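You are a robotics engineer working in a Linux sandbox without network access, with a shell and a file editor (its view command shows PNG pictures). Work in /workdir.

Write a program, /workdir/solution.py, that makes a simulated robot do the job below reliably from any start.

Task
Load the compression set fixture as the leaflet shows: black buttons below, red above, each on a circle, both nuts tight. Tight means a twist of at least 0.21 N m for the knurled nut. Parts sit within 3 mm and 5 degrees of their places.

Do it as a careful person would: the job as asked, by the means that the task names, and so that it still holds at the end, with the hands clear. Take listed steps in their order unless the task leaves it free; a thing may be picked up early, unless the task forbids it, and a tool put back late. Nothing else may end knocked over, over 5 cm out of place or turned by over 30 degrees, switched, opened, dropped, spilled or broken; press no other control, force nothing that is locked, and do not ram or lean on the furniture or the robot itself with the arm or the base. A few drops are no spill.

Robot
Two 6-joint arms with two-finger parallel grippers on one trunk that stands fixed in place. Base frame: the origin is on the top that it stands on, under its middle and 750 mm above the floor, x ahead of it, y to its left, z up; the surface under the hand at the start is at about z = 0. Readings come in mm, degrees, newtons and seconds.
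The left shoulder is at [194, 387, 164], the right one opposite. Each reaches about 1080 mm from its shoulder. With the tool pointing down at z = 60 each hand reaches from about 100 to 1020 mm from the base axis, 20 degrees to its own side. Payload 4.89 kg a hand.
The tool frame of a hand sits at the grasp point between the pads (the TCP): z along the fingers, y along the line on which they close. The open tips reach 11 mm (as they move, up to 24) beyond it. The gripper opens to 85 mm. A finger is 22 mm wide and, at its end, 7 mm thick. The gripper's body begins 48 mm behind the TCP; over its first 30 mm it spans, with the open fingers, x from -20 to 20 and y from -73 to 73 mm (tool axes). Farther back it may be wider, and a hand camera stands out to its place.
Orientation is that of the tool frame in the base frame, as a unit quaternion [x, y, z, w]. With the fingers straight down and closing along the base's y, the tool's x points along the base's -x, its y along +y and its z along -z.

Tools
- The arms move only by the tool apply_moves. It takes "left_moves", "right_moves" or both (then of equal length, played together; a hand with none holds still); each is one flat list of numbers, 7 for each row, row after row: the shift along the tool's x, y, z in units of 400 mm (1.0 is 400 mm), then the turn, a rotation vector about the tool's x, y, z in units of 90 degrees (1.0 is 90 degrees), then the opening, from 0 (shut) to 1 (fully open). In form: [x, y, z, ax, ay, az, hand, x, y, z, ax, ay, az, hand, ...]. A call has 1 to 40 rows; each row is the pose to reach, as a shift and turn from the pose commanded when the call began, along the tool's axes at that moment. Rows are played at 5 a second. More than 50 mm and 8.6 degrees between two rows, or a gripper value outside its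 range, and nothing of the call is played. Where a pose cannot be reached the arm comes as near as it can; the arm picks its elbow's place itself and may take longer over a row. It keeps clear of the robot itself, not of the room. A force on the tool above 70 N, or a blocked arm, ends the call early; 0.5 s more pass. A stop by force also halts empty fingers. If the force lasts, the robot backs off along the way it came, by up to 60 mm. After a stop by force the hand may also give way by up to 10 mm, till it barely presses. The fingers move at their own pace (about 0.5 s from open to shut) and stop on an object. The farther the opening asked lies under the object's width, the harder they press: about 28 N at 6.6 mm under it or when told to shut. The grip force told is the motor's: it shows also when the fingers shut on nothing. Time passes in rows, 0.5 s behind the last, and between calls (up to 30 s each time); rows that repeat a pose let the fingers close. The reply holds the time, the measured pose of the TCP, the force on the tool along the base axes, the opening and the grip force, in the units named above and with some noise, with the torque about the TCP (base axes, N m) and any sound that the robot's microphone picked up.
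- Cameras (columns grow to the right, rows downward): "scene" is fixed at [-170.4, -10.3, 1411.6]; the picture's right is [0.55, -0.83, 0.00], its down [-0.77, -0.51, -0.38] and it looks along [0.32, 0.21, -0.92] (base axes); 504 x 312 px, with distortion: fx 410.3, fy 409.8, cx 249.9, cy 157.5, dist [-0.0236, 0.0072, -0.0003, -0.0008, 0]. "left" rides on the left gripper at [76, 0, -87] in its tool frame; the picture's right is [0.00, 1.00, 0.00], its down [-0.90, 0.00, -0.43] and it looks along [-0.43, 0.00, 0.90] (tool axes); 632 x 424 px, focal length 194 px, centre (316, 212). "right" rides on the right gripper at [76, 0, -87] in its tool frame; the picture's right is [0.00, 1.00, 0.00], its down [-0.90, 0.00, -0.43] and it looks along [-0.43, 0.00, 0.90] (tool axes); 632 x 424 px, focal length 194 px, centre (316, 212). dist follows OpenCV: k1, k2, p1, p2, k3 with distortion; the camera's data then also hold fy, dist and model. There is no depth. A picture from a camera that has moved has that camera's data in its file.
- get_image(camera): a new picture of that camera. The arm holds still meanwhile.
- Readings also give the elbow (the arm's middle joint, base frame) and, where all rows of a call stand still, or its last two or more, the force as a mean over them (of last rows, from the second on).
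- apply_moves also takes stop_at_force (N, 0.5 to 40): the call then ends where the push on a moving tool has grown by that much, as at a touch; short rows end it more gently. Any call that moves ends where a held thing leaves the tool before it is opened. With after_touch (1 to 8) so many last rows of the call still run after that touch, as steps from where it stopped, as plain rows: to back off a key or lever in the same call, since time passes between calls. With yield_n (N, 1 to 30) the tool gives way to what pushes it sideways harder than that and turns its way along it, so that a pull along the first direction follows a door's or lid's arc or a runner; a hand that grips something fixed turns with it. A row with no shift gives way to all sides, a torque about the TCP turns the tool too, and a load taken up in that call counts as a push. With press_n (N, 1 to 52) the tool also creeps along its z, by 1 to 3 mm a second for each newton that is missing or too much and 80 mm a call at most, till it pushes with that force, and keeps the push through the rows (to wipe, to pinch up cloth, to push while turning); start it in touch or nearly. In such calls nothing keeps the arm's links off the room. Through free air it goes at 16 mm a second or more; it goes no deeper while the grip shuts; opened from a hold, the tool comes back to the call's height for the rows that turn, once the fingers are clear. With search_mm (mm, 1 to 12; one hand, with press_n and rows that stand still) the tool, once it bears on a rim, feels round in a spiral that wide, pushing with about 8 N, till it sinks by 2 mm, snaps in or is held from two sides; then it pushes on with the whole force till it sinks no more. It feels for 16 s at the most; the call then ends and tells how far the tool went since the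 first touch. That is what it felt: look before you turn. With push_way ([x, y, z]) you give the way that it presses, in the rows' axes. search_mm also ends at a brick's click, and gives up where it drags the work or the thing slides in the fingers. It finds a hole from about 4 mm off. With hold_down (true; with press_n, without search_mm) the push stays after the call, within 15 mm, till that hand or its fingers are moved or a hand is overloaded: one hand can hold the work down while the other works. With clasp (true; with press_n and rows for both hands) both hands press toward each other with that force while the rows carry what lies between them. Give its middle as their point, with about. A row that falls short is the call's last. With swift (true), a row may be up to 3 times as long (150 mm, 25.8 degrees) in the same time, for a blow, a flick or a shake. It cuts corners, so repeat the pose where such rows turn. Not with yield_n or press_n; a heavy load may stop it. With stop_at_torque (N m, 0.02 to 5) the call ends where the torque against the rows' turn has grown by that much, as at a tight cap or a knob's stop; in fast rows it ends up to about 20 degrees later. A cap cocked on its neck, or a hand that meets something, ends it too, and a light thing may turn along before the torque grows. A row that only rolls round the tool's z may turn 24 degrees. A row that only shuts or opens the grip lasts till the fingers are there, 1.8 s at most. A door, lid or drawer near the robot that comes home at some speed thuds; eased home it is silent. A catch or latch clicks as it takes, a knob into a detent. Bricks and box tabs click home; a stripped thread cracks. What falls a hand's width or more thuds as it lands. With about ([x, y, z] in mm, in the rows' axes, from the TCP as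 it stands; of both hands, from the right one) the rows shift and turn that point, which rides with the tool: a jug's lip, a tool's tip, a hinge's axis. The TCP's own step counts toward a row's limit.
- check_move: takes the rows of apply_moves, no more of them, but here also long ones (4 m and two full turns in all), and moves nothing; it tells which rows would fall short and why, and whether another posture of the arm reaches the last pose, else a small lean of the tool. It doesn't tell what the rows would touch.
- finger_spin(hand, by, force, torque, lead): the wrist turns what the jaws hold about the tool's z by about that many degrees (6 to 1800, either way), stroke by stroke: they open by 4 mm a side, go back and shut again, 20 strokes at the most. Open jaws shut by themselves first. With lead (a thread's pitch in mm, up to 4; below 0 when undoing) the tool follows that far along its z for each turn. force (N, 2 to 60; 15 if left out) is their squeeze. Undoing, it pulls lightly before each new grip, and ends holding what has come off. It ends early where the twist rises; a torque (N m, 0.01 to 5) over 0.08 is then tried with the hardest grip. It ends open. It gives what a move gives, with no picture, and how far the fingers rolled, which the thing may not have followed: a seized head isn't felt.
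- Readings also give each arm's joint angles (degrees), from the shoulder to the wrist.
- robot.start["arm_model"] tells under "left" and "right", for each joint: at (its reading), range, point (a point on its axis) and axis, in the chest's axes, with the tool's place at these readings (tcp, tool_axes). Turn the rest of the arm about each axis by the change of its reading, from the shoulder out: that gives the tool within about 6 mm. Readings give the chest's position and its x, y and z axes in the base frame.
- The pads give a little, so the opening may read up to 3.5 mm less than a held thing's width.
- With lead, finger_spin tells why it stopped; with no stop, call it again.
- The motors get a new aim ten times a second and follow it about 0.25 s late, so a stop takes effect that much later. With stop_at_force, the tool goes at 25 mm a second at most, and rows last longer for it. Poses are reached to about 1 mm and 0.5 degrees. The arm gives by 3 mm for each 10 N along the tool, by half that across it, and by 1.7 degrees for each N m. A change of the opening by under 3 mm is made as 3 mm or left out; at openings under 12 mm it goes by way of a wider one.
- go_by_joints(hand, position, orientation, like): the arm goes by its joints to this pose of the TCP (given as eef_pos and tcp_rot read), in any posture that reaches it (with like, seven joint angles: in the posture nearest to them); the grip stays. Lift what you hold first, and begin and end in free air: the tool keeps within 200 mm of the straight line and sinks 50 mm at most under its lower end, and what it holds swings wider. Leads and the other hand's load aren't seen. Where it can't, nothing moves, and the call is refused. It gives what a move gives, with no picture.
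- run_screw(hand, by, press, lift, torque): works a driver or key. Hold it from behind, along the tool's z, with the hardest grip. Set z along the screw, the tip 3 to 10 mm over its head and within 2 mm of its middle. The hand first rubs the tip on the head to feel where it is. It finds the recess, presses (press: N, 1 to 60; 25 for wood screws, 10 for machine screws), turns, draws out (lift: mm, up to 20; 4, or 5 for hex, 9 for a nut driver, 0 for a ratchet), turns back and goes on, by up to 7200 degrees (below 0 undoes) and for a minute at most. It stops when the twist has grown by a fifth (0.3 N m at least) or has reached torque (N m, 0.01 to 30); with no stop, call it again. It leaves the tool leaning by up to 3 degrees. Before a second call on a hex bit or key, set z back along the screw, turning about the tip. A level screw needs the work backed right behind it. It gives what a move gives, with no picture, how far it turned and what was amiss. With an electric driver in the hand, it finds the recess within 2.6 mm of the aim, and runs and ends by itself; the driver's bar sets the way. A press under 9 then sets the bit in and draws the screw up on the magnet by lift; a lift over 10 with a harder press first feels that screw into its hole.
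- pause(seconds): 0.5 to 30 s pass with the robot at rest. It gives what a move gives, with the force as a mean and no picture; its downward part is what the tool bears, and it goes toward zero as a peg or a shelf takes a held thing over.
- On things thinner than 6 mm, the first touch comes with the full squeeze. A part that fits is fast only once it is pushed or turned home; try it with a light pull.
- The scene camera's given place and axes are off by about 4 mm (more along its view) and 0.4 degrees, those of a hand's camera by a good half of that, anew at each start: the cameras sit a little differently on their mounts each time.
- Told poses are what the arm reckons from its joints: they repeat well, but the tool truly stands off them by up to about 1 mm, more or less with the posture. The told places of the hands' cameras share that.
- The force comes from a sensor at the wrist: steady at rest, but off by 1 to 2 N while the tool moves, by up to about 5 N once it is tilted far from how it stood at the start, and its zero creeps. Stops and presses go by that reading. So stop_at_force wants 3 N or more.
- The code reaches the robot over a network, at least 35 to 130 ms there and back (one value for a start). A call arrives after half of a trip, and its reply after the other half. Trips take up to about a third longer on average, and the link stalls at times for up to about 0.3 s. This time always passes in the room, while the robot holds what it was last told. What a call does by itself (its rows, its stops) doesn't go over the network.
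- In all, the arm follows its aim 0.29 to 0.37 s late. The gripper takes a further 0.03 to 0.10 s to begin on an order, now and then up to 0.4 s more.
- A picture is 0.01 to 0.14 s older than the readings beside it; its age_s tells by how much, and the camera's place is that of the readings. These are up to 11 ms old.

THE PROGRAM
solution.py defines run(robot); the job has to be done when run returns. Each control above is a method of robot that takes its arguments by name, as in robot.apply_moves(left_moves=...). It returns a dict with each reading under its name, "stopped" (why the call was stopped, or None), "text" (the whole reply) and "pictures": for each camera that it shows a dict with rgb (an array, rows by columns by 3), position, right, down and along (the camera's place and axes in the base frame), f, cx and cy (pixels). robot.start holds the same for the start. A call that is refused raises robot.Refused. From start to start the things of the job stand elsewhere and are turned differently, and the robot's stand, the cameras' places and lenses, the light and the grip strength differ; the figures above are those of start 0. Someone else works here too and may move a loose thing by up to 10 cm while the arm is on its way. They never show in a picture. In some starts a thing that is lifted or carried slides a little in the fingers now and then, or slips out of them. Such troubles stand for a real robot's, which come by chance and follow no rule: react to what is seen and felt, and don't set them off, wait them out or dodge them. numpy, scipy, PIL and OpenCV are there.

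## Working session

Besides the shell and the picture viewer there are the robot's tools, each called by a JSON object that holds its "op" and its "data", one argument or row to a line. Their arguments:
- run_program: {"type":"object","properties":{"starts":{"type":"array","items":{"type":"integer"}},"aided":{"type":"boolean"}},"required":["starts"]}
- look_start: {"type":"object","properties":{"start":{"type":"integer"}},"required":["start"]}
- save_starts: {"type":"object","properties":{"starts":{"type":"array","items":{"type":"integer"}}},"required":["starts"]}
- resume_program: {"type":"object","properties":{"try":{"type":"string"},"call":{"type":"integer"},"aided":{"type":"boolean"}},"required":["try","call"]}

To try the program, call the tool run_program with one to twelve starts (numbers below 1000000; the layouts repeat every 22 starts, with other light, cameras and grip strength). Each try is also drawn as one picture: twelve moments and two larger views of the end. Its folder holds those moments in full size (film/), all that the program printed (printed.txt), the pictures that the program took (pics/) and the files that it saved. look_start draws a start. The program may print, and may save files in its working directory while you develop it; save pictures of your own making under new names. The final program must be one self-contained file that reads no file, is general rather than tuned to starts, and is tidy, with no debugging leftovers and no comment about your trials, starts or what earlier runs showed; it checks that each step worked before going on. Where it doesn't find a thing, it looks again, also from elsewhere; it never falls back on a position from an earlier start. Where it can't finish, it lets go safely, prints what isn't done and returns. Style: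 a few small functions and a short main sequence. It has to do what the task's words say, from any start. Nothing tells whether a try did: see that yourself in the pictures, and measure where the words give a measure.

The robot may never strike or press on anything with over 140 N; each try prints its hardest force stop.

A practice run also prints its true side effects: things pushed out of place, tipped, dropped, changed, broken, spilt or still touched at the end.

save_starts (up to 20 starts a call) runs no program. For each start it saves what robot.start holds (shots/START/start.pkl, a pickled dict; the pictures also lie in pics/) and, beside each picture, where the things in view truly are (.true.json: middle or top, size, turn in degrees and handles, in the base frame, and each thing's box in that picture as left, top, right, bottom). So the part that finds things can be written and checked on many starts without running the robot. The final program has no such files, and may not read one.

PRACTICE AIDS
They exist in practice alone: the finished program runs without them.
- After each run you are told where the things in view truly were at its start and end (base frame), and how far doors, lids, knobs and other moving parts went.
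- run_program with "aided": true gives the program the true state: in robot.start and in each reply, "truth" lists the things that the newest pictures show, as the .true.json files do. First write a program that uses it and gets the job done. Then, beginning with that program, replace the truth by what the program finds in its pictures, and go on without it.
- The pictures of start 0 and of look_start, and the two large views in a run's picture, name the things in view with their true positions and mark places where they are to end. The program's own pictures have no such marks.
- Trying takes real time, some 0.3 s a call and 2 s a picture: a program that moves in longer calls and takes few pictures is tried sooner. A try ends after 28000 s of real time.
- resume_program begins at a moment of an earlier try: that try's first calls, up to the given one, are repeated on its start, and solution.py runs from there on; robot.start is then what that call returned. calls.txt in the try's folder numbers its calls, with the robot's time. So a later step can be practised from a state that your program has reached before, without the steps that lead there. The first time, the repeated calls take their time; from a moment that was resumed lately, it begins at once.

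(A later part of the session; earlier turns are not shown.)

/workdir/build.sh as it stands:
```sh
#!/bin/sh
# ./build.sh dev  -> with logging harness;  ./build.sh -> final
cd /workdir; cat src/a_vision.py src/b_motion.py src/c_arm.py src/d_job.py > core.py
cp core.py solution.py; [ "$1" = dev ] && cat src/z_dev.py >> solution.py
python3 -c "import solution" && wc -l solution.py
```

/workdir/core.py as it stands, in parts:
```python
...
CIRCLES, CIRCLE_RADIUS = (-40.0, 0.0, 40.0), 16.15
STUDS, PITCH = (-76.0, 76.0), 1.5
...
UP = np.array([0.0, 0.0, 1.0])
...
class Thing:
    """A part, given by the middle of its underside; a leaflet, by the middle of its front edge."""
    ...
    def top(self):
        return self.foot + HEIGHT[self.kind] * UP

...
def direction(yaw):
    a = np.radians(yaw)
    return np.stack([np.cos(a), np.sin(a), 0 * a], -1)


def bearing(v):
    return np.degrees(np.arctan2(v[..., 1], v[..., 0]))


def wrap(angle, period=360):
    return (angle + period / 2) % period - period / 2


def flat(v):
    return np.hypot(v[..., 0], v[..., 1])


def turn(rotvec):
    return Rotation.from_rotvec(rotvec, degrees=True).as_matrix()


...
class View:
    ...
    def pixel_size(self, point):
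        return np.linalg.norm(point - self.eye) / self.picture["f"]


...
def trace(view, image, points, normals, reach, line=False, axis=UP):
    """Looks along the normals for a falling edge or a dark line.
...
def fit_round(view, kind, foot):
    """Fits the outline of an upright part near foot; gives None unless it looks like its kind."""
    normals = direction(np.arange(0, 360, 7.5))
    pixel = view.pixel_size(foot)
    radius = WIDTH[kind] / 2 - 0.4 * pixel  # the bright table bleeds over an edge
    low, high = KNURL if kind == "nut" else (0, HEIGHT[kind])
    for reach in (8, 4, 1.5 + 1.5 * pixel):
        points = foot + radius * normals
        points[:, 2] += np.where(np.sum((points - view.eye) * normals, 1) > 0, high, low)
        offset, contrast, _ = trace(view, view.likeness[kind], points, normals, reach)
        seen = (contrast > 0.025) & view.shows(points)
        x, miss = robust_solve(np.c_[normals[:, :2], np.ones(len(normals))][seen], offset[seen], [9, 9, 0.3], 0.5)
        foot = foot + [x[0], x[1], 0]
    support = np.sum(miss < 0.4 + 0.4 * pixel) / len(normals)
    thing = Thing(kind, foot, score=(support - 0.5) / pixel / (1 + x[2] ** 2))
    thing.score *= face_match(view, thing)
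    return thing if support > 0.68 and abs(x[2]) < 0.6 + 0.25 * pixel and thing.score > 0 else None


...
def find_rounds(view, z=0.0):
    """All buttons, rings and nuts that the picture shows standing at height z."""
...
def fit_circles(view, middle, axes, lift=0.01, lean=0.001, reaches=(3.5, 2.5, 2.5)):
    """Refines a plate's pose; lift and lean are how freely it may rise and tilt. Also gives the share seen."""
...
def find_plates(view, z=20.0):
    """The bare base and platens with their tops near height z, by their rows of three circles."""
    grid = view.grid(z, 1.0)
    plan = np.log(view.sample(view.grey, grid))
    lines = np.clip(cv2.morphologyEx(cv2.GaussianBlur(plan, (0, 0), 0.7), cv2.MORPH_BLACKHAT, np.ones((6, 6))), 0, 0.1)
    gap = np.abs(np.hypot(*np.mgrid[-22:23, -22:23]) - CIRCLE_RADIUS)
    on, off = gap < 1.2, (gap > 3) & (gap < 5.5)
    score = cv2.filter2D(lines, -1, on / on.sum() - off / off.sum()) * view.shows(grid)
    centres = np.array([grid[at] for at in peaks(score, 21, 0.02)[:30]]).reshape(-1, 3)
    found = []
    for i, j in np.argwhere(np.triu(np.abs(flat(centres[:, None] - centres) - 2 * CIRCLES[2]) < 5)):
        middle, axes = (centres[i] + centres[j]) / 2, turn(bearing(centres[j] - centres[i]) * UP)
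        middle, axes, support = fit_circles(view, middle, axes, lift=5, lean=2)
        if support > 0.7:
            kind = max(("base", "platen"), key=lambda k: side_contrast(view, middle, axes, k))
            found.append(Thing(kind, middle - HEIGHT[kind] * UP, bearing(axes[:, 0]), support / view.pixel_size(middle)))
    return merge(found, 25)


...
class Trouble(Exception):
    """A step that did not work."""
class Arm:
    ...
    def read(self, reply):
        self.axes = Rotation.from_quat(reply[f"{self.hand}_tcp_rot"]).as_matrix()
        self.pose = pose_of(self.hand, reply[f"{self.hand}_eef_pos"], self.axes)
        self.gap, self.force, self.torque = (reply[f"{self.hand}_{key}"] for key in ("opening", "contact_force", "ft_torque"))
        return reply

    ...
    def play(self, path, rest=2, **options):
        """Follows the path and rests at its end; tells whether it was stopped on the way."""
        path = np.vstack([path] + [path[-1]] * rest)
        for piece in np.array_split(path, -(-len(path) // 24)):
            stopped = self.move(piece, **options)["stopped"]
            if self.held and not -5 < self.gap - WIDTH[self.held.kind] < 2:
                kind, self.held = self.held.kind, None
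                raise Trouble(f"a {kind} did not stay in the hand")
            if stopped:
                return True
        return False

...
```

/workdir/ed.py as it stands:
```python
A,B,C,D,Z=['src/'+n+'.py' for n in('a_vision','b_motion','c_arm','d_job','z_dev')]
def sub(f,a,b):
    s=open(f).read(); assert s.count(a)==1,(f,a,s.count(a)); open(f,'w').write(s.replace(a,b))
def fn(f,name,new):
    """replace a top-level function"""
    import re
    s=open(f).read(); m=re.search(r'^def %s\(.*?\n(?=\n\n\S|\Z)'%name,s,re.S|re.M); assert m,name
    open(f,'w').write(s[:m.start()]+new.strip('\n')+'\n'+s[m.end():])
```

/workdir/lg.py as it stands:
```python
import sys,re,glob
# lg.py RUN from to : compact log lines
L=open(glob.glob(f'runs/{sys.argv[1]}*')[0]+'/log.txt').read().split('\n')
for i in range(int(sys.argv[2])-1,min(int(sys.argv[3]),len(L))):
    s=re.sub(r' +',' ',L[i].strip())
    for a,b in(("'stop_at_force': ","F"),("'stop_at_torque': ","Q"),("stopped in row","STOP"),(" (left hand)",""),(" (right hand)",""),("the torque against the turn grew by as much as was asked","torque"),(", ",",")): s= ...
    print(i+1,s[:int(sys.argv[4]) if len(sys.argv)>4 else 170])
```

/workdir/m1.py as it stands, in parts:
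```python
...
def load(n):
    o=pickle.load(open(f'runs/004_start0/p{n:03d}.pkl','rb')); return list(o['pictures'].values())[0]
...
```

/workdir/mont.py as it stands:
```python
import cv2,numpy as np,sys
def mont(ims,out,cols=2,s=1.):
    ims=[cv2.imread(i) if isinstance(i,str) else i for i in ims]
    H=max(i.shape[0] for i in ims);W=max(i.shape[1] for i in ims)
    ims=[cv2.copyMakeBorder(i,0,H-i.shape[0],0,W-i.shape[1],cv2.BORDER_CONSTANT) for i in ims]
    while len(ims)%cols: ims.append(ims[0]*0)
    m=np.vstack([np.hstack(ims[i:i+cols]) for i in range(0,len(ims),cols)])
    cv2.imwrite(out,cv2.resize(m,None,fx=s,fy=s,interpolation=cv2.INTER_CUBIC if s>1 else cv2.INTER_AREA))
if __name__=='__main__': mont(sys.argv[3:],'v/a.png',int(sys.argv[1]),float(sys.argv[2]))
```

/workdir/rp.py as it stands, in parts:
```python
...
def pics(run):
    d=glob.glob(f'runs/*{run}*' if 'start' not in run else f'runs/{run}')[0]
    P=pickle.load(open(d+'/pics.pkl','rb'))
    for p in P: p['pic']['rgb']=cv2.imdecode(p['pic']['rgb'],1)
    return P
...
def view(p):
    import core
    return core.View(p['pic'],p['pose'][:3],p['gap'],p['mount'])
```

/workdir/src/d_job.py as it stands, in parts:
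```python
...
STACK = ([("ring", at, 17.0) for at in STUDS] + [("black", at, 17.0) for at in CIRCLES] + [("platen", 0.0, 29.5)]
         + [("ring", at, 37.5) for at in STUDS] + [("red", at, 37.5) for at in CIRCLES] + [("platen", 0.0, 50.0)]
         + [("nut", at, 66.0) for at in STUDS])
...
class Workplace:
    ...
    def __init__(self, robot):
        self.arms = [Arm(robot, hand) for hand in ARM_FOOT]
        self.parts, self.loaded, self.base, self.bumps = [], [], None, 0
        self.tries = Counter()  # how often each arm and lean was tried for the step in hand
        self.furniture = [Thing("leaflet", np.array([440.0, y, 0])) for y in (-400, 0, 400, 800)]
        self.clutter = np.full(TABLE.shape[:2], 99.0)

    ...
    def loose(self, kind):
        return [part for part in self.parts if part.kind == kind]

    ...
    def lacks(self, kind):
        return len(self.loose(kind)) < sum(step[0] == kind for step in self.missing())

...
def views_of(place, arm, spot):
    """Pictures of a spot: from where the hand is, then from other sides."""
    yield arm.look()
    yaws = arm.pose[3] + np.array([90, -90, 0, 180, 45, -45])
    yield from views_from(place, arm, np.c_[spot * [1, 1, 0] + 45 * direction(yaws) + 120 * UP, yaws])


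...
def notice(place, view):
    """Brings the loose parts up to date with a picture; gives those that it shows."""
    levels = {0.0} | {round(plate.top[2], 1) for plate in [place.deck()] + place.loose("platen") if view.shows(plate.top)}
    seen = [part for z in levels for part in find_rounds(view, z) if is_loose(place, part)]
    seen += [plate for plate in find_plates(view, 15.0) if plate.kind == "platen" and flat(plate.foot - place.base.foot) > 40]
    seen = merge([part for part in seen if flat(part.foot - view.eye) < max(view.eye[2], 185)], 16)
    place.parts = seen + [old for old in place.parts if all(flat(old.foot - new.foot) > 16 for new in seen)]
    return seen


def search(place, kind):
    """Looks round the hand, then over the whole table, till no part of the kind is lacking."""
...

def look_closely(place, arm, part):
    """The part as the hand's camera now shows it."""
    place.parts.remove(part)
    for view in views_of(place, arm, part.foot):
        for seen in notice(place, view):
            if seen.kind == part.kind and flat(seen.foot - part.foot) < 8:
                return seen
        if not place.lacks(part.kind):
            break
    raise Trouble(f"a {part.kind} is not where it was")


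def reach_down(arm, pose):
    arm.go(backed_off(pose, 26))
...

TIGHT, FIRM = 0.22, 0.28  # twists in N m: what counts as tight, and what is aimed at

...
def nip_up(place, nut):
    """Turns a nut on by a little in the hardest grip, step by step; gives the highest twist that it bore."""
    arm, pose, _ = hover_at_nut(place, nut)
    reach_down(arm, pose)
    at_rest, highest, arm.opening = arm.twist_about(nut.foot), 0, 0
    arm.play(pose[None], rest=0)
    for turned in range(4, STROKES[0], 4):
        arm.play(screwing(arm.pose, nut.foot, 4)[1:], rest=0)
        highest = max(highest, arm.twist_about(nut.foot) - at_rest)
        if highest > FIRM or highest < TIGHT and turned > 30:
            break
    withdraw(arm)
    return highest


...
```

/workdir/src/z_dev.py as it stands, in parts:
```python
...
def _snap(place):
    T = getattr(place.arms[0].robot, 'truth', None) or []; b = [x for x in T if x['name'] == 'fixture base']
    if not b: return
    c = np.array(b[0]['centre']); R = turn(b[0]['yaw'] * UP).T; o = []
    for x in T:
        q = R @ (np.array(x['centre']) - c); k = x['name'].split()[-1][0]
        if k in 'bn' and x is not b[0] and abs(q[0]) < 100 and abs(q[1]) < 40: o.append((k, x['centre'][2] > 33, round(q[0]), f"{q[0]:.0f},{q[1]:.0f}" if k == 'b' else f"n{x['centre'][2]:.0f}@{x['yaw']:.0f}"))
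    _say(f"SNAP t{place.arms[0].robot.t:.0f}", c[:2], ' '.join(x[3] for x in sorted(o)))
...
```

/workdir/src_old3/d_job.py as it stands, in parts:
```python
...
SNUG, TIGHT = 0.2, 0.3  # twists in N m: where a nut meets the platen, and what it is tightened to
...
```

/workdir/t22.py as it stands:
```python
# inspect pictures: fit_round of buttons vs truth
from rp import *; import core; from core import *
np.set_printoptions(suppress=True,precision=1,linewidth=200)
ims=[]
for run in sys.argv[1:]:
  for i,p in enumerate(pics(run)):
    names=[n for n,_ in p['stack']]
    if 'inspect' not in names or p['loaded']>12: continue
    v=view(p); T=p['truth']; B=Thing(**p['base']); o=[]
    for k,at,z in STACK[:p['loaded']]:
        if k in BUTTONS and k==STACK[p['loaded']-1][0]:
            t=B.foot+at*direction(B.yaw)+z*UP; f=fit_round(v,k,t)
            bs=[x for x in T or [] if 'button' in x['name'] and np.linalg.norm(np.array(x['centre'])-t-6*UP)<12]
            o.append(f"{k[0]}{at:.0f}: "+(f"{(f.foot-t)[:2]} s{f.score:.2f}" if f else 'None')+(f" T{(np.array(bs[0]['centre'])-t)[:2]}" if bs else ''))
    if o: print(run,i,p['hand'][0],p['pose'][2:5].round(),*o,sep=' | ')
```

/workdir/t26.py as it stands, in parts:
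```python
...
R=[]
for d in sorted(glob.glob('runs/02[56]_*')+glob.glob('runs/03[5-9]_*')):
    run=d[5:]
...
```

```bash
cd /workdir && python3 t22.py 036_start53 | cut -c1-200; python3 lg.py 036_start53 415 500 150 | grep -v 'check ' | cut -c1-125 | sed 's/ STOP.*/ STOP/' | grep -v 'hover'
```

```text
036_start53 | 29 | l | [123. -72.  -0.] | b-40: [0.  0.1] s0.42 T[ 0. -0.]
036_start53 | 33 | l | [122. -72.   0.] | b-40: [ 0.2 -0.4] s0.27 T[ 0.2 -0.3] | b0: [ 0.7 -0.2] s0.38 T[ 1.  -0.3]
036_start53 | 34 | l | [120.  18.   0.] | b-40: [ 0.2 -0.3] s0.40 T[ 0.2 -0.3] | b0: [ 0.8 -0.1] s0.40 T[ 1.  -0.3]
036_start53 | 38 | l | [123. -72.  -0.] | b-40: None T[ 0.2 -0.3] | b0: [ 0.8 -0.3] s0.27 T[ 1.  -0.3] | b40: [ 0.7 -0.3] s0.40 T[ 0.8 -0.3]
036_start53 | 39 | l | [120.  18.  -0.] | b-40: [ 0.2 -0.2] s0.36 T[ 0.2 -0.3] | b0: [ 0.8 -0. ] s0.38 T[ 1.  -0.3] | b40: [ 0.7 -0.2] s0.41 T[ 0.8 -0.3]
036_start53 | 54 | l | [144. -87.   0.] | r-40: [ 1.4 -0.3] s0.32 T[ 0.9 -0.7]
036_start53 | 57 | l | [142. -72.  -0.] | r-40: None | r0: [ 0.7 -0.3] s0.29 T[ 0.6 -0.7]
036_start53 | 58 | l | [121.  18.   0.] | r-40: None | r0: [ 0.7 -0.1] s0.50 T[ 0.6 -0.7]
036_start53 | 62 | l | [143. -72.   0.] | r-40: None | r0: [ 0.5 -0.4] s0.30 T[ 0.6 -0.5]
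036_start53 | 63 | l | [120.  18.   0.] | r-40: None | r0: [ 0.4 -0. ] s0.48 T[ 0.6 -0.5]
036_start53 | 68 | l | [143. -72.  12.] | r-40: [ 1.5 -0.4] s0.21 T[ 1.6 -0.7] | r0: [ 1.3 -0.5] s0.38 T[ 0.4 -0.6]
036_start53 | 69 | l | [120.  18.   0.] | r-40: [ 1.2 -0.1] s0.48 T[ 1.6 -0.7] | r0: [ 0.9 -0.3] s0.49 T[ 0.4 -0.6]
036_start53 | 73 | l | [142. -72.  -1.] | r-40: None T[ 1.5 -1. ] | r0: [ 1.1 -1.4] s0.26 T[ 0.3 -1. ] | r40: [ 0.6 -0.5] s0.31 T[0.2 0.1]
036_start53 | 74 | l | [120.  17.   0.] | r-40: [ 1.4 -0.4] s0.48 T[ 1.5 -1. ] | r0: [ 1.1 -0.6] s0.47 T[ 0.3 -1. ] | r40: [0.8 0.3] s0.50 T[0.2 0.1]
415 < inspect None
416 < deliver None
417 > fetch (red,0.00,37.50)
418 > reaches red[295.35 198.66 37.5 ]y92.8 left (0.00,0.00) -> True
420 #267 t403 l8 [167.4,138.0,105.7] [-75.4 0. -0.3] F [0.3,-0.3,0.2] T [0.05,0.04,0.01] w 41.3 0.1
422 > look_closely left red[167.93 137.63 0. ]y0.0
423 #268 pic 55
424 < look_closely red[169.08 138.18 0. ]y0.0
426 #269 t404 l4 [169.6,138.2,51.0] [-75.1 0. 0.4] F [0.1,-0.6,0.0] T [0.07,0.03,0.01] w 41.3 0.0
427 #270 t407 l8 {F8} [169.7,138.0,25.7] [-74.5 0. -0.2] F [-0.1,-0.4,0.3] T [0.06,0.0,0.02] w 41.3 0.0
428 #271 t409 l4 [169.7,138.0,25.5] [-74.6 0. -0.3] F [-0.2,-0.5,0.6] T [0.08,-0.02,0.02] w 27.5 30.3
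429 #272 t410 l4 [167.9,138.7,104.9] [-75. -0.2 -0. ] F [0.0,-0.5,-0.5] T [0.09,0.01,-0.01] w 27.5 29.9
430 < fetch (left,(0.00,0.00))
431 > deliver (red,0.00,37.50) left (0.00,0.00)
433 #274 t412 l8 [295.9,198.5,143.3] [-72.2 0.3 -0.2] F [0.1,-0.8,-0.4] T [0.12,0.0,0.0] w 27.5 30.2
435 #275 pic 56
436 > see_fixture -> base[293.4 238.71 0. ]y92.7
438 #277 t414 l4 [294.3,237.5,143.5] [-72.2 -0.2 -0.3] F [0.2,-0.4,-0.1] T [0.06,0.03,0.0] w 27.5 29.7
440 #278 t416 l4 [294.0,239.4,84.5] [-72.2 0.3 -0.2] F [0.1,-0.8,0.2] T [0.13,0.03,0.01] w 27.5 30.8
441 > lower left [293.64 238.43 63. -72.27 0.04 -0.32]
442 #279 t417 l5 {F8} [293.5,238.6,75.5] [-72.8 0.1 -0.6] F [0.0,-0.6,0.3] T [0.09,0.02,0.01] w 27.5 29.5
443 #280 t420 l13 {F5} [294.0,238.1,62.8] [-72.2 -0.4 -0.3] F [0.6,-0.6,1.4] T [0.05,0.04,-0.01] w 27.5 30.2 STOP
444 < lower None
445 #281 t422 l4 [294.0,238.1,62.8] [-72.2 -0.4 -0.3] F [0.4,-0.2,0.3] T [0.03,0.06,-0.01] w 38.3 0.2
446 #282 t423 l4 [294.1,238.6,142.2] [-72.2 -0.4 -0.3] F [-0.1,-0.9,-0.3] T [0.15,-0.01,-0.01] w 38.3 0.0
447 > inspect left ((red,-40.00,37.50),(red,0.00,37.50))
448 #283 pic 57
449 > see_fixture -> False
450 #285 t428 l17 [336.6,252.3,120.9] [17.9 0.1 -0.1] F [0.2,-0.3,0.6] T [0.06,0.04,0.03] w 38.3 0.0
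451 #286 pic 58
452 > see_fixture -> base[295.57 198.65 0. ]y92.7
453 !! TROUBLE a red button is off its circle
454 > regroup
455 #287 t430 l4 [336.5,252.2,119.8] [17.9 0.1 -0.1] F [0.3,-0.7,0.5] T [0.11,0.06,0.02] w 49.1 0.1
456 #288 t431 l4 [336.2,252.3,170.6] [17.8 0.1 0.2] F [-0.1,-0.4,-0.4] T [0.06,-0.01,-0.02] w 49.7 0.1
457 #289 pic 59
458 < regroup None
459 > fetch (red,0.00,37.50)
460 > reaches red[295.57 198.65 37.5 ]y92.7 left (0.00,0.00) -> True
462 #292 t438 l17 [294.4,239.0,142.8] [-74.8 0.1 0.2] F [0.8,-0.6,0.1] T [0.1,0.14,0.0] w 40.5 0.0
464 > look_closely left red[293.99 238.65 37.5 ]y0.0
465 #293 pic 60
466 < look_closely red[294.34 238.47 37.5 ]y0.0
468 #294 t439 l4 [293.5,238.4,88.7] [-75.2 -0.2 -0.1] F [0.1,-0.2,0.4] T [0.05,0.02,0.0] w 40.5 0.1
469 #295 t442 l8 {F8} [294.6,238.0,62.5] [-75.2 -0.2 -0.1] F [0.0,-0.2,0.1] T [0.05,0.0,0.01] w 40.5 0.0
470 #296 t443 l4 [294.8,238.4,62.9] [-74.8 -0. 0.2] F [0.0,-0.3,0.5] T [0.06,0.01,0.0] w 27.5 29.8
471 #297 t445 l4 [294.6,238.3,142.6] [-75.3 -0. 0.2] F [0.0,-0.6,-0.3] T [0.08,0.02,-0.03] w 27.5 29.2
472 < fetch (left,(0.00,0.00))
473 > deliver (red,0.00,37.50) left (0.00,0.00)
475 #299 t446 l4 [294.8,198.0,142.5] [-72.2 -0. 0.2] F [-0.2,-0.1,-0.2] T [0.01,-0.01,-0.01] w 27.5 29.3
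477 #300 pic 61
478 > see_fixture -> base[293.43 238.51 0. ]y92.7
480 #302 t448 l4 [293.7,238.2,143.2] [-72.2 -0. 0.2] F [0.1,-0.6,-0.2] T [0.1,0.03,0.0] w 27.5 30.2
482 #303 t450 l4 [293.3,238.7,84.7] [-72.2 -0. 0.2] F [-0.1,-0.1,0.0] T [0.03,0.01,0.0] w 27.5 29.7
483 > lower left [293.42 238.3 62.9 -72.33 -0.02 0.16]
484 #304 t451 l5 {F8} [293.3,238.7,74.7] [-72.8 -0. 0.2] F [0.3,-0.6,0.2] T [0.09,0.05,0.0] w 27.5 30.1
485 #305 t454 l13 {F5} [293.9,237.7,62.9] [-72.2 0.1 0.1] F [0.3,-0.2,1.2] T [0.05,0.04,0.01] w 27.5 30.3 STOP
486 < lower None
487 #306 t456 l4 [293.9,237.7,62.9] [-72.2 0.1 0.1] F [0.3,-0.5,0.2] T [0.08,0.06,0.01] w 38.3 0.1
488 #307 t457 l4 [293.4,237.6,142.7] [-72.2 0.1 0.1] F [0.1,-0.9,-0.5] T [0.14,0.02,-0.02] w 38.3 0.1
489 > inspect left ((red,-40.00,37.50),(red,0.00,37.50))
490 #308 pic 62
491 > see_fixture -> False
492 #310 t462 l17 [336.5,252.3,120.0] [17.6 0.1 -0.3] F [-0.3,-0.3,0.2] T [0.04,-0.02,0.01] w 38.3 0.0
493 #311 pic 63
494 > see_fixture -> base[295.44 198.67 0. ]y92.7
495 !! TROUBLE a red button is off its circle
496 > regroup
497 #312 t464 l4 [336.5,252.3,120.0] [17.6 0.1 -0.3] F [-0.3,-0.5,0.3] T [0.06,-0.03,0.01] w 49.1 0.1
498 #313 t465 l4 [336.7,252.3,170.0] [17.6 0.1 -0.3] F [0.0,0.0,-0.3] T [0.01,0.02,-0.02] w 49.1 0.0
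499 #314 pic 64
500 < regroup None
```

```bash
cd /workdir; cat > t29.py <<'E'
from rp import *; import core; from core import *
import pickle
from multiprocessing import Pool
def job(run):
    R=[]
    for i,p in enumerate(pics(run)):
        if abs(p['pose'][4]+48)<2 and p['loaded']==14: continue
        v=view(p); names=[n for n,_ in p['stack']]
        T=[t for t in p['truth'] or [] if t['name'] in('platen','fixture base')]
        deck=17 if p['loaded']<6 else 37.5 if p['loaded']<12 else 58
        for z in ([20.0] if 'survey' in names else [deck] if {'deliver','inspect'}&set(names) else [15.0]):
          for pl in find_plates(v,z):
            m,ax,s=fit_circles(v,pl.top,turn(pl.yaw*UP),5,2)
            normals = np.tile(direction(np.arange(0, 360, 6)), (3, 1)) @ ax.T
            points = m + np.repeat(CIRCLES, 60)[:, None] * ax[:, 0] + CIRCLE_RADIUS * normals
            off, con, _ = trace(v, v.grey, points, normals, 2.5, line=True, axis=ax[:, 2])
            per=((con>.008)&(abs(off)<.45*v.pixel_size(m))).reshape(3,60).mean(1)
            d=min([flat(pl.foot-t['centre']) for t in T] or [-1])
            R.append((run,i,names[-1] if names else '',p['loaded'],round(d,1),round(s,2),per.round(2).tolist(),round(pl.top[2],1),bool(p['held'])))
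    return R
runs=[d[5:] for d in sorted(glob.glob('runs/02[56]_*')+glob.glob('runs/03[5-9]_*'))]
with Pool(2) as pool: R=sum(pool.map(job,runs),[])
pickle.dump(R,open('plates.pkl','wb'))
print(len(R))
for r in R:
    if r[4]>8: print(r)
G=np.array([min(r[6]) for r in R if 0<=r[4]<=8]); print(np.histogram(G,np.arange(0,1.01,.1))[0])
E
time OMP_NUM_THREADS=1 python3 t29.py
```

```text
1301
('025_start39', 7, 'survey', 0, np.float64(271.6), np.float64(0.92), [0.83, 0.98, 0.97], np.float64(6.0), False)
('025_start39', 7, 'survey', 0, np.float64(258.3), np.float64(0.73), [0.78, 0.8, 0.55], np.float64(6.0), False)
('025_start39', 8, 'calibrate', 0, np.float64(276.0), np.float64(0.93), [0.98, 1.0, 0.85], np.float64(7.1), False)
('025_start39', 33, 'search', 0, np.float64(274.3), np.float64(0.92), [0.82, 1.0, 1.0], np.float64(0.0), False)
('025_start41', 7, 'survey', 0, np.float64(283.7), np.float64(1.0), [1.0, 1.0, 1.0], np.float64(0.2), False)
('025_start41', 7, 'survey', 0, np.float64(283.2), np.float64(0.8), [0.87, 1.0, 0.5], np.float64(8.0), False)
('026_start33', 6, 'survey', 0, np.float64(355.1), np.float64(0.51), [0.58, 0.25, 0.47], np.float64(-4.1), False)
('026_start33', 7, 'survey', 0, np.float64(328.5), np.float64(0.87), [1.0, 0.88, 0.78], np.float64(2.0), False)
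('026_start33', 57, 'deliver', 9, np.float64(39.7), np.float64(0.71), [0.97, 0.95, 0.22], np.float64(35.2), True)
('026_start34', 29, 'inspect', 3, np.float64(39.3), np.float64(0.72), [1.0, 1.0, 0.15], np.float64(14.9), False)
('026_start34', 56, 'inspect', 8, np.float64(39.5), np.float64(0.75), [1.0, 1.0, 0.25], np.float64(37.0), False)
('026_start34', 77, 'inspect', 13, np.float64(40.3), np.float64(0.9), [1.0, 0.7, 1.0], np.float64(59.3), False)
('026_start50', 7, 'survey', 0, np.float64(266.5), np.float64(0.68), [0.73, 0.75, 0.55], np.float64(9.2), False)
('026_start50', 8, 'calibrate', 0, np.float64(262.2), np.float64(1.0), [1.0, 1.0, 1.0], np.float64(6.2), False)
('026_start50', 76, 'inspect', 14, np.float64(39.9), np.float64(0.72), [1.0, 0.17, 0.98], np.float64(58.1), False)
('026_start67', 7, 'survey', 0, np.float64(370.3), np.float64(0.98), [0.97, 0.98, 0.98], np.float64(-1.9), False)
('026_start67', 44, 'inspect', 8, np.float64(39.7), np.float64(0.73), [1.0, 0.98, 0.22], np.float64(39.0), False)
('035_start44', 8, 'calibrate', 0, np.float64(284.0), np.float64(1.0), [1.0, 1.0, 1.0], np.float64(3.9), False)
('035_start44', 14, 'calibrate', 0, np.float64(301.6), np.float64(0.96), [0.9, 0.93, 1.0], np.float64(0.1), False)
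('035_start44', 39, 'deliver', 5, np.float64(281.7), np.float64(0.82), [0.67, 0.77, 0.65], np.float64(12.0), True)
('035_start44', 41, 'see_held_platen', 5, np.float64(281.9), np.float64(0.92), [0.8, 0.8, 0.83], np.float64(11.7), True)
('035_start48', 28, 'deliver', 2, np.float64(214.1), np.float64(0.96), [0.95, 1.0, 0.83], np.float64(15.7), True)
('035_start48', 29, 'inspect', 3, np.float64(213.8), np.float64(0.94), [0.8, 1.0, 0.95], np.float64(15.4), False)
('035_start48', 32, 'deliver', 3, np.float64(212.0), np.float64(0.96), [0.87, 1.0, 1.0], np.float64(13.5), True)
('035_start48', 34, 'inspect', 4, np.float64(212.6), np.float64(0.93), [0.83, 1.0, 0.95], np.float64(12.5), False)
('035_start48', 76, 'inspect', 14, np.float64(40.1), np.float64(0.72), [1.0, 1.0, 0.15], np.float64(57.5), False)
('035_start89', 7, 'survey', 0, np.float64(372.6), np.float64(0.99), [0.97, 1.0, 1.0], np.float64(-0.7), False)
('035_start89', 31, 'search', 2, np.float64(39.6), np.float64(0.72), [1.0, 1.0, 0.15], np.float64(16.8), False)
('035_start89', 67, 'inspect', 8, np.float64(40.2), np.float64(0.72), [1.0, 0.95, 0.2], np.float64(39.8), False)
('035_start89', 119, 'inspect', 14, np.float64(40.1), np.float64(0.73), [1.0, 1.0, 0.22], np.float64(57.8), False)
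('036_start49', 8, 'calibrate', 0, np.float64(274.0), np.float64(0.92), [1.0, 1.0, 0.88], np.float64(7.2), False)
('036_start49', 31, 'deliver', 2, np.float64(40.2), np.float64(0.72), [1.0, 1.0, 0.17], np.float64(17.3), True)
('036_start49', 90, 'deliver', 13, np.float64(39.9), np.float64(0.72), [1.0, 1.0, 0.17], np.float64(57.7), True)
('036_start49', 92, 'inspect', 14, np.float64(39.7), np.float64(0.72), [1.0, 1.0, 0.17], np.float64(58.4), False)
('036_start49', 94, 'run_down', 14, np.float64(258.2), np.float64(0.88), [1.0, 1.0, 0.67], np.float64(9.0), False)
('036_start49', 96, 'nip_up', 14, np.float64(260.0), np.float64(0.89), [1.0, 1.0, 0.7], np.float64(10.3), False)
('036_start49', 98, 'nip_up', 14, np.float64(259.6), np.float64(0.89), [1.0, 1.0, 0.72], np.float64(10.2), False)
('036_start53', 7, 'survey', 0, np.float64(275.9), np.float64(1.0), [1.0, 1.0, 1.0], np.float64(-2.1), False)
('036_start53', 56, 'deliver', 9, np.float64(39.8), np.float64(0.72), [1.0, 1.0, 0.17], np.float64(37.8), True)
('036_start53', 61, 'deliver', 9, np.float64(39.7), np.float64(0.71), [1.0, 1.0, 0.13], np.float64(38.1), True)
('036_start53', 65, 'look_closely', 9, np.float64(279.9), np.float64(1.0), [1.0, 1.0, 1.0], np.float64(9.8), False)
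('036_start53', 92, 'inspect', 14, np.float64(38.9), np.float64(0.73), [1.0, 1.0, 0.2], np.float64(57.5), False)
('036_start54', 8, 'calibrate', 0, np.float64(298.3), np.float64(0.98), [1.0, 1.0, 1.0], np.float64(6.8), False)
('036_start54', 33, 'look_closely', 2, np.float64(39.5), np.float64(0.73), [1.0, 1.0, 0.18], np.float64(17.2), False)
('036_start54', 104, 'inspect', 14, np.float64(40.4), np.float64(0.79), [1.0, 0.73, 0.67], np.float64(58.3), False)
('036_start54', 104, 'inspect', 14, np.float64(38.6), np.float64(0.74), [1.0, 1.0, 0.23], np.float64(57.4), False)
('036_start57', 7, 'survey', 0, np.float64(293.5), np.float64(1.0), [1.0, 1.0, 1.0], np.float64(3.5), False)
('036_start57', 8, 'calibrate', 0, np.float64(299.3), np.float64(0.97), [0.83, 0.95, 0.95], np.float64(5.0), False)
('036_start57', 31, 'look_closely', 3, np.float64(40.6), np.float64(0.77), [1.0, 1.0, 0.3], np.float64(17.6), False)
('036_start57', 76, 'run_down', 14, np.float64(288.6), np.float64(0.9), [1.0, 1.0, 0.77], np.float64(6.8), False)
('036_start57', 78, 'nip_up', 14, np.float64(289.2), np.float64(0.91), [1.0, 1.0, 0.87], np.float64(7.6), False)
('036_start57', 80, 'nip_up', 14, np.float64(289.4), np.float64(0.88), [1.0, 1.0, 0.75], np.float64(7.5), False)
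('036_start57', 82, 'nip_up', 14, np.float64(289.4), np.float64(0.89), [1.0, 1.0, 0.82], np.float64(7.8), False)
('036_start58', 14, 'calibrate', 0, np.float64(237.0), np.float64(0.92), [0.97, 1.0, 0.78], np.float64(3.0), False)
('036_start58', 32, 'deliver', 3, np.float64(224.6), np.float64(0.95), [0.97, 1.0, 0.78], np.float64(11.9), True)
('036_start58', 34, 'inspect', 4, np.float64(223.6), np.float64(0.94), [0.98, 1.0, 0.83], np.float64(14.0), False)
('036_start58', 85, 'run_down', 14, np.float64(238.1), np.float64(0.92), [0.9, 0.85, 0.67], np.float64(3.3), False)
('037_start59', 19, 'calibrate', 0, np.float64(330.0), np.float64(0.83), [0.83, 0.87, 0.58], np.float64(5.2), False)
('037_start60', 8, 'calibrate', 0, np.float64(294.8), np.float64(0.71), [0.68, 0.72, 0.7], np.float64(0.7), False)
('037_start62', 7, 'survey', 0, np.float64(259.9), np.float64(0.78), [1.0, 1.0, 0.37], np.float64(2.9), False)
('037_start62', 11, 'calibrate', 0, np.float64(257.2), np.float64(0.86), [1.0, 0.92, 0.62], np.float64(12.2), False)
('037_start62', 14, 'calibrate', 0, np.float64(268.6), np.float64(0.99), [1.0, 1.0, 1.0], np.float64(7.6), False)
('037_start64', 8, 'calibrate', 0, np.float64(289.3), np.float64(1.0), [0.98, 1.0, 0.97], np.float64(5.5), False)
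('037_start65', 27, 'look_closely', 2, np.float64(39.9), np.float64(0.76), [1.0, 1.0, 0.27], np.float64(16.9), False)
[  0   0   4   4  24  62  81  23  47 990]
real	1m43.162s
user	3m12.047s
sys	0m2.463s
```

```bash
cd /workdir && cat > t30.py <<'E'
# see_fixture results far from the run's median
import sys,glob,re,numpy as np
for d in sorted(sum([glob.glob(f'runs/{a}*') for a in sys.argv[1:]],[])):
    L=open(d+'/log.txt').read().split('\n'); o=[]
    for i,l in enumerate(L):
        m=re.search(r'see_fixture.*base\[ *(\S+) +(\S+) .*\]y(\S+)',l)
        if m: o.append((i+1,float(m[1]),float(m[2]),float(m[3])))
    o=np.array(o); med=np.median(o,0); bad=np.hypot(*(o[:,1:3]-med[1:3]).T)>4
    if bad.any(): print(d,med[1:],o[bad].tolist())
E
python3 t30.py 025 026 035 036 037; python3 rp.py 035_start48 full 2 1 28 29
```

```text
runs/035_start48 [289.75 345.48  89.7 ] [[170.0, 503.32, 359.2, 88.7]]
runs/035_start89 [212.04 366.93 108.6 ] [[592.0, 198.21, 404.67, 108.6]]
runs/036_start53 [295.38 198.64  92.6 ] [[436.0, 293.4, 238.71, 92.7], [478.0, 293.43, 238.51, 92.7]]
```

View /workdir/v/a.png

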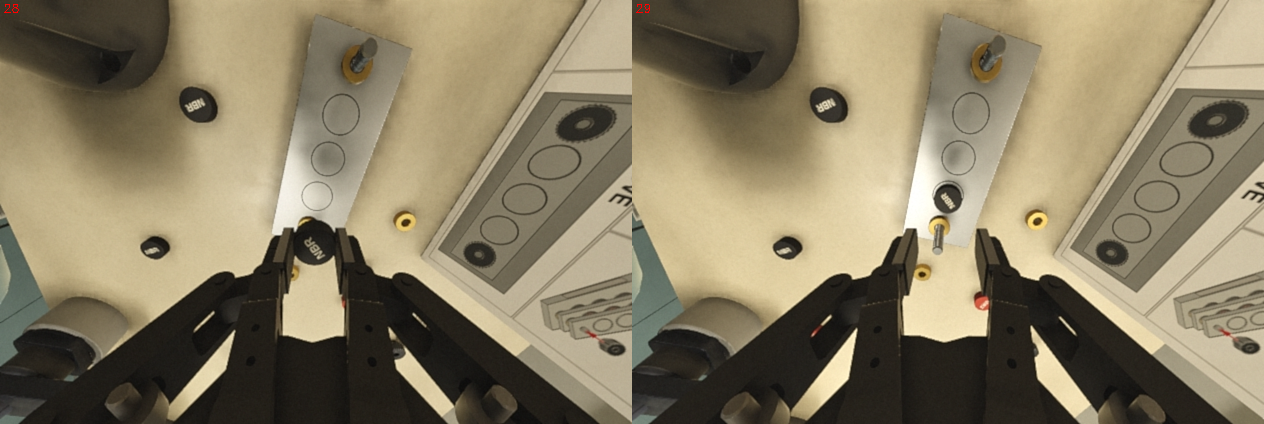

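```bash
cd /workdir && cat > t31.py <<'E'
from rp import *; import core; from core import *
import pickle,collections
from multiprocessing import Pool
R=pickle.load(open('plates.pkl','rb'))
def job(run):
    P=pics(run); O=[]; orig=core.fit_circles
    for i in sorted({r[1] for r in R if r[0]==run and (r[4]>8 or r[1]%5==0)}):
        p=P[i]; v=view(p); names=[n for n,_ in p['stack']]; deck=17 if p['loaded']<6 else 37.5 if p['loaded']<12 else 58
        T=[t for t in p['truth'] or [] if t['name'] in('platen','fixture base')]
        def spy(*a,**k):
            m,ax,s=orig(*a,**k)
            if s>.7: O.append((min([flat(m-t['centre']) for t in T] or [-1]),np.degrees(np.arccos(ax[2,2])),s,orig(v,m,turn(bearing(ax[:,0])*UP),lift=5)[2],flat(m-v.eye)/v.eye[2],'survey' in names,bool(p['held'])))
            return m,ax,s
        core.fit_circles=spy; find_plates(v,20.0 if 'survey' in names else deck if {'deliver','inspect'}&set(names) else 15.0); core.fit_circles=orig
    return O
with Pool(2) as pool: O=np.array(sum(pool.map(job,sorted({r[0] for r in R})),[]))
np.set_printoptions(suppress=True,precision=2,linewidth=200)
for n,m in(('true',O[:,0]<8),('alias',(O[:,0]>=8)&(O[:,0]<60)),('leaflet',O[:,0]>60)):
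    print(n,m.sum()); print(np.percentile(O[m][:,1:5],[0,1,5,25,50,75,95,99,100],axis=0).T)
E
time OMP_NUM_THREADS=1 python3 t31.py
```

```text
true 289
[[0.02 0.04 0.08 0.18 0.3  0.49 1.06 2.61 8.46]
 [0.71 0.74 0.81 0.98 1.   1.   1.   1.   1.  ]
 [0.66 0.71 0.81 0.98 1.   1.   1.   1.   1.  ]
 [0.01 0.01 0.13 0.2  0.36 0.54 1.06 1.1  1.18]]
alias 21
[[0.04 0.05 0.09 0.3  0.62 1.75 6.06 8.75 9.42]
 [0.71 0.71 0.71 0.72 0.72 0.73 0.79 0.88 0.9 ]
 [0.65 0.66 0.71 0.72 0.72 0.74 0.76 0.84 0.86]
 [0.03 0.04 0.09 0.17 0.2  0.32 0.9  0.96 0.98]]
leaflet 79
[[ 5.89 11.92 16.64 25.03 28.11 30.01 33.25 34.04 34.34]
 [ 0.71  0.71  0.72  0.81  0.88  0.94  0.99  1.    1.  ]
 [ 0.28  0.28  0.3   0.32  0.35  0.38  0.48  0.53  0.53]
 [ 0.83  0.87  0.89  1.    1.1   1.14  1.2   1.26  1.32]]
real	0m25.093s
user	0m39.810s
sys	0m1.344s
```

```bash
cd /workdir && python3 - <<'E'
from ed import *
sub(A, "        if support > 0.7:\n", "        if support > 0.77 and axes[2, 2] > 0.985:  # the platen that is drawn on the leaflet slopes\n")
sub(A, "support > 0.68 and abs(x[2]) < 0.6 + 0.25 * pixel and", "support > 0.68 and -1.25 < x[2] < 0.6 + 0.25 * pixel and")
sub(C, "not -5 < self.gap", "not -3.5 < self.gap")
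sub(D, "flat(plate.foot - place.base.foot) > 40]", "flat(plate.foot - place.base.foot) > 50]")
sub(D, "        self.parts, self.loaded, self.base, self.bumps = [], [], None, 0\n",
       "        self.parts, self.loaded, self.base, self.bumps = [], [], None, 0\n        self.doubtful = []  # sightings of the base far from its known place\n")
fn(D, 'see_fixture', '''
def base_sightings(place, view):
    """Places of the base, by the circles or the two rings on the fixture's uppermost plate."""
    z, yaw = place.deck().top[2], place.base.yaw
    fits = [fit_circles(view, np.r_[plate.foot[:2], z], turn(plate.yaw * UP))
            for plate in find_plates(view, z) if abs(plate.top[2] - z) < 2.5]
    slips = place.base.foot + np.outer(CIRCLES[::2], direction(yaw))  # where a ring or nut passes for the third circle
    marks = [(middle, axes[:, 0]) for middle, axes, support in fits if support > 0.7 and flat(middle - slips).min() > 6]
    rings = [part.foot for part in find_rounds(view, z) if part.kind == "ring"]
    marks += [((a + b) / 2, a - b) for a, b in combinations(rings, 2) if abs(flat(a - b) - 2 * STUDS[1]) < 2.5]
    return [Thing("base", middle * [1, 1, 0], yaw + wrap(bearing(along) - yaw, 180)) for middle, along in marks]


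def see_fixture(place, view):
    """Brings the base's place up to date, if the picture shows it; it takes two pictures to show it elsewhere."""
    sightings = base_sightings(place, view)
    for known, seen in product([place.base] + place.doubtful, sightings):
        if flat(seen.foot - known.foot) < 10:
            place.base, place.doubtful = seen, []
            return True
    place.doubtful = sightings or place.doubtful
    return False
''')
fn(D, 'look_closely', '''
def look_closely(place, arm, part):
    """The part as the hand's camera now shows it; the looking ends when it has turned up elsewhere."""
    place.parts.remove(part)
    others = len(place.loose(part.kind))
    for view in views_of(place, arm, part.foot):
        for seen in notice(place, view):
            if seen.kind == part.kind and flat(seen.foot - part.foot) < 8:
                return seen
        if len(place.loose(part.kind)) > others and not place.lacks(part.kind):
            break
    raise Trouble(f"a {part.kind} is not where it was")
''')
sub(D, "TIGHT, FIRM = 0.22, 0.28  # twists in N m: what counts as tight, and what is aimed at",
       "SNUG, TIGHT, FIRM = 0.18, 0.25, 0.28  # twists in N m; what counts as tight leaves a margin for the sensor's noise")
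sub(D, "highest < TIGHT and turned > 30", "highest < SNUG and turned > 30")
E
./build.sh dev; cat > t32.py <<'E'
# replay see_fixture offline on all deliver/inspect pictures
from rp import *; import core; from core import *
from multiprocessing import Pool
class Pl(Workplace):
    def __init__(s): s.doubtful=[]
def job(run):
    o=[]; n=ok=0
    for i,p in enumerate(pics(run)):
        names=[n for n,_ in p['stack']]; b=[t for t in p['truth'] or [] if t['name']=='fixture base']
        if names[-1:] not in(['deliver'],['inspect']) or not b: continue
        pl=Pl(); pl.base=Thing('base',np.array(b[0]['centre'])*[1,1,0],b[0]['yaw']); pl.loaded=STACK[:p['loaded']]
        S=base_sightings(pl,view(p)); n+=1; ok+=any(flat(s.foot-pl.base.foot)<4 for s in S)
        o+=[(run,i,p['loaded'],round(flat(s.foot-pl.base.foot),1)) for s in S if flat(s.foot-pl.base.foot)>=4]
    return n,ok,o
with Pool(2) as pool: O=pool.map(job,[d[5:] for d in sorted(glob.glob('runs/02[56]_*')+glob.glob('runs/03[5-9]_*'))])
print(sum(o[0] for o in O),sum(o[1] for o in O),sum([o[2] for o in O],[]))
E
time OMP_NUM_THREADS=1 python3 t32.py; grep -h see_fixture runs/02[56]_*/log.txt runs/03[5-7]*/log.txt | awk '/False/{f++} !/False/{t++} END{print "before:",t+f,t}'
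```

```text
1393 solution.py
834 569 [('035_start48', 29, 3, np.float64(53.5)), ('036_start53', 26, 2, np.float64(42.9)), ('036_start53', 29, 3, np.float64(41.4)), ('036_start54', 32, 2, np.float64(47.0)), ('036_start54', 35, 3, np.float64(45.4)), ('036_start54', 52, 4, np.float64(45.8)), ('036_start54', 58, 5, np.float64(45.7))]
before: 834 566
real	1m50.543s
user	3m2.120s
sys	0m3.397s
```

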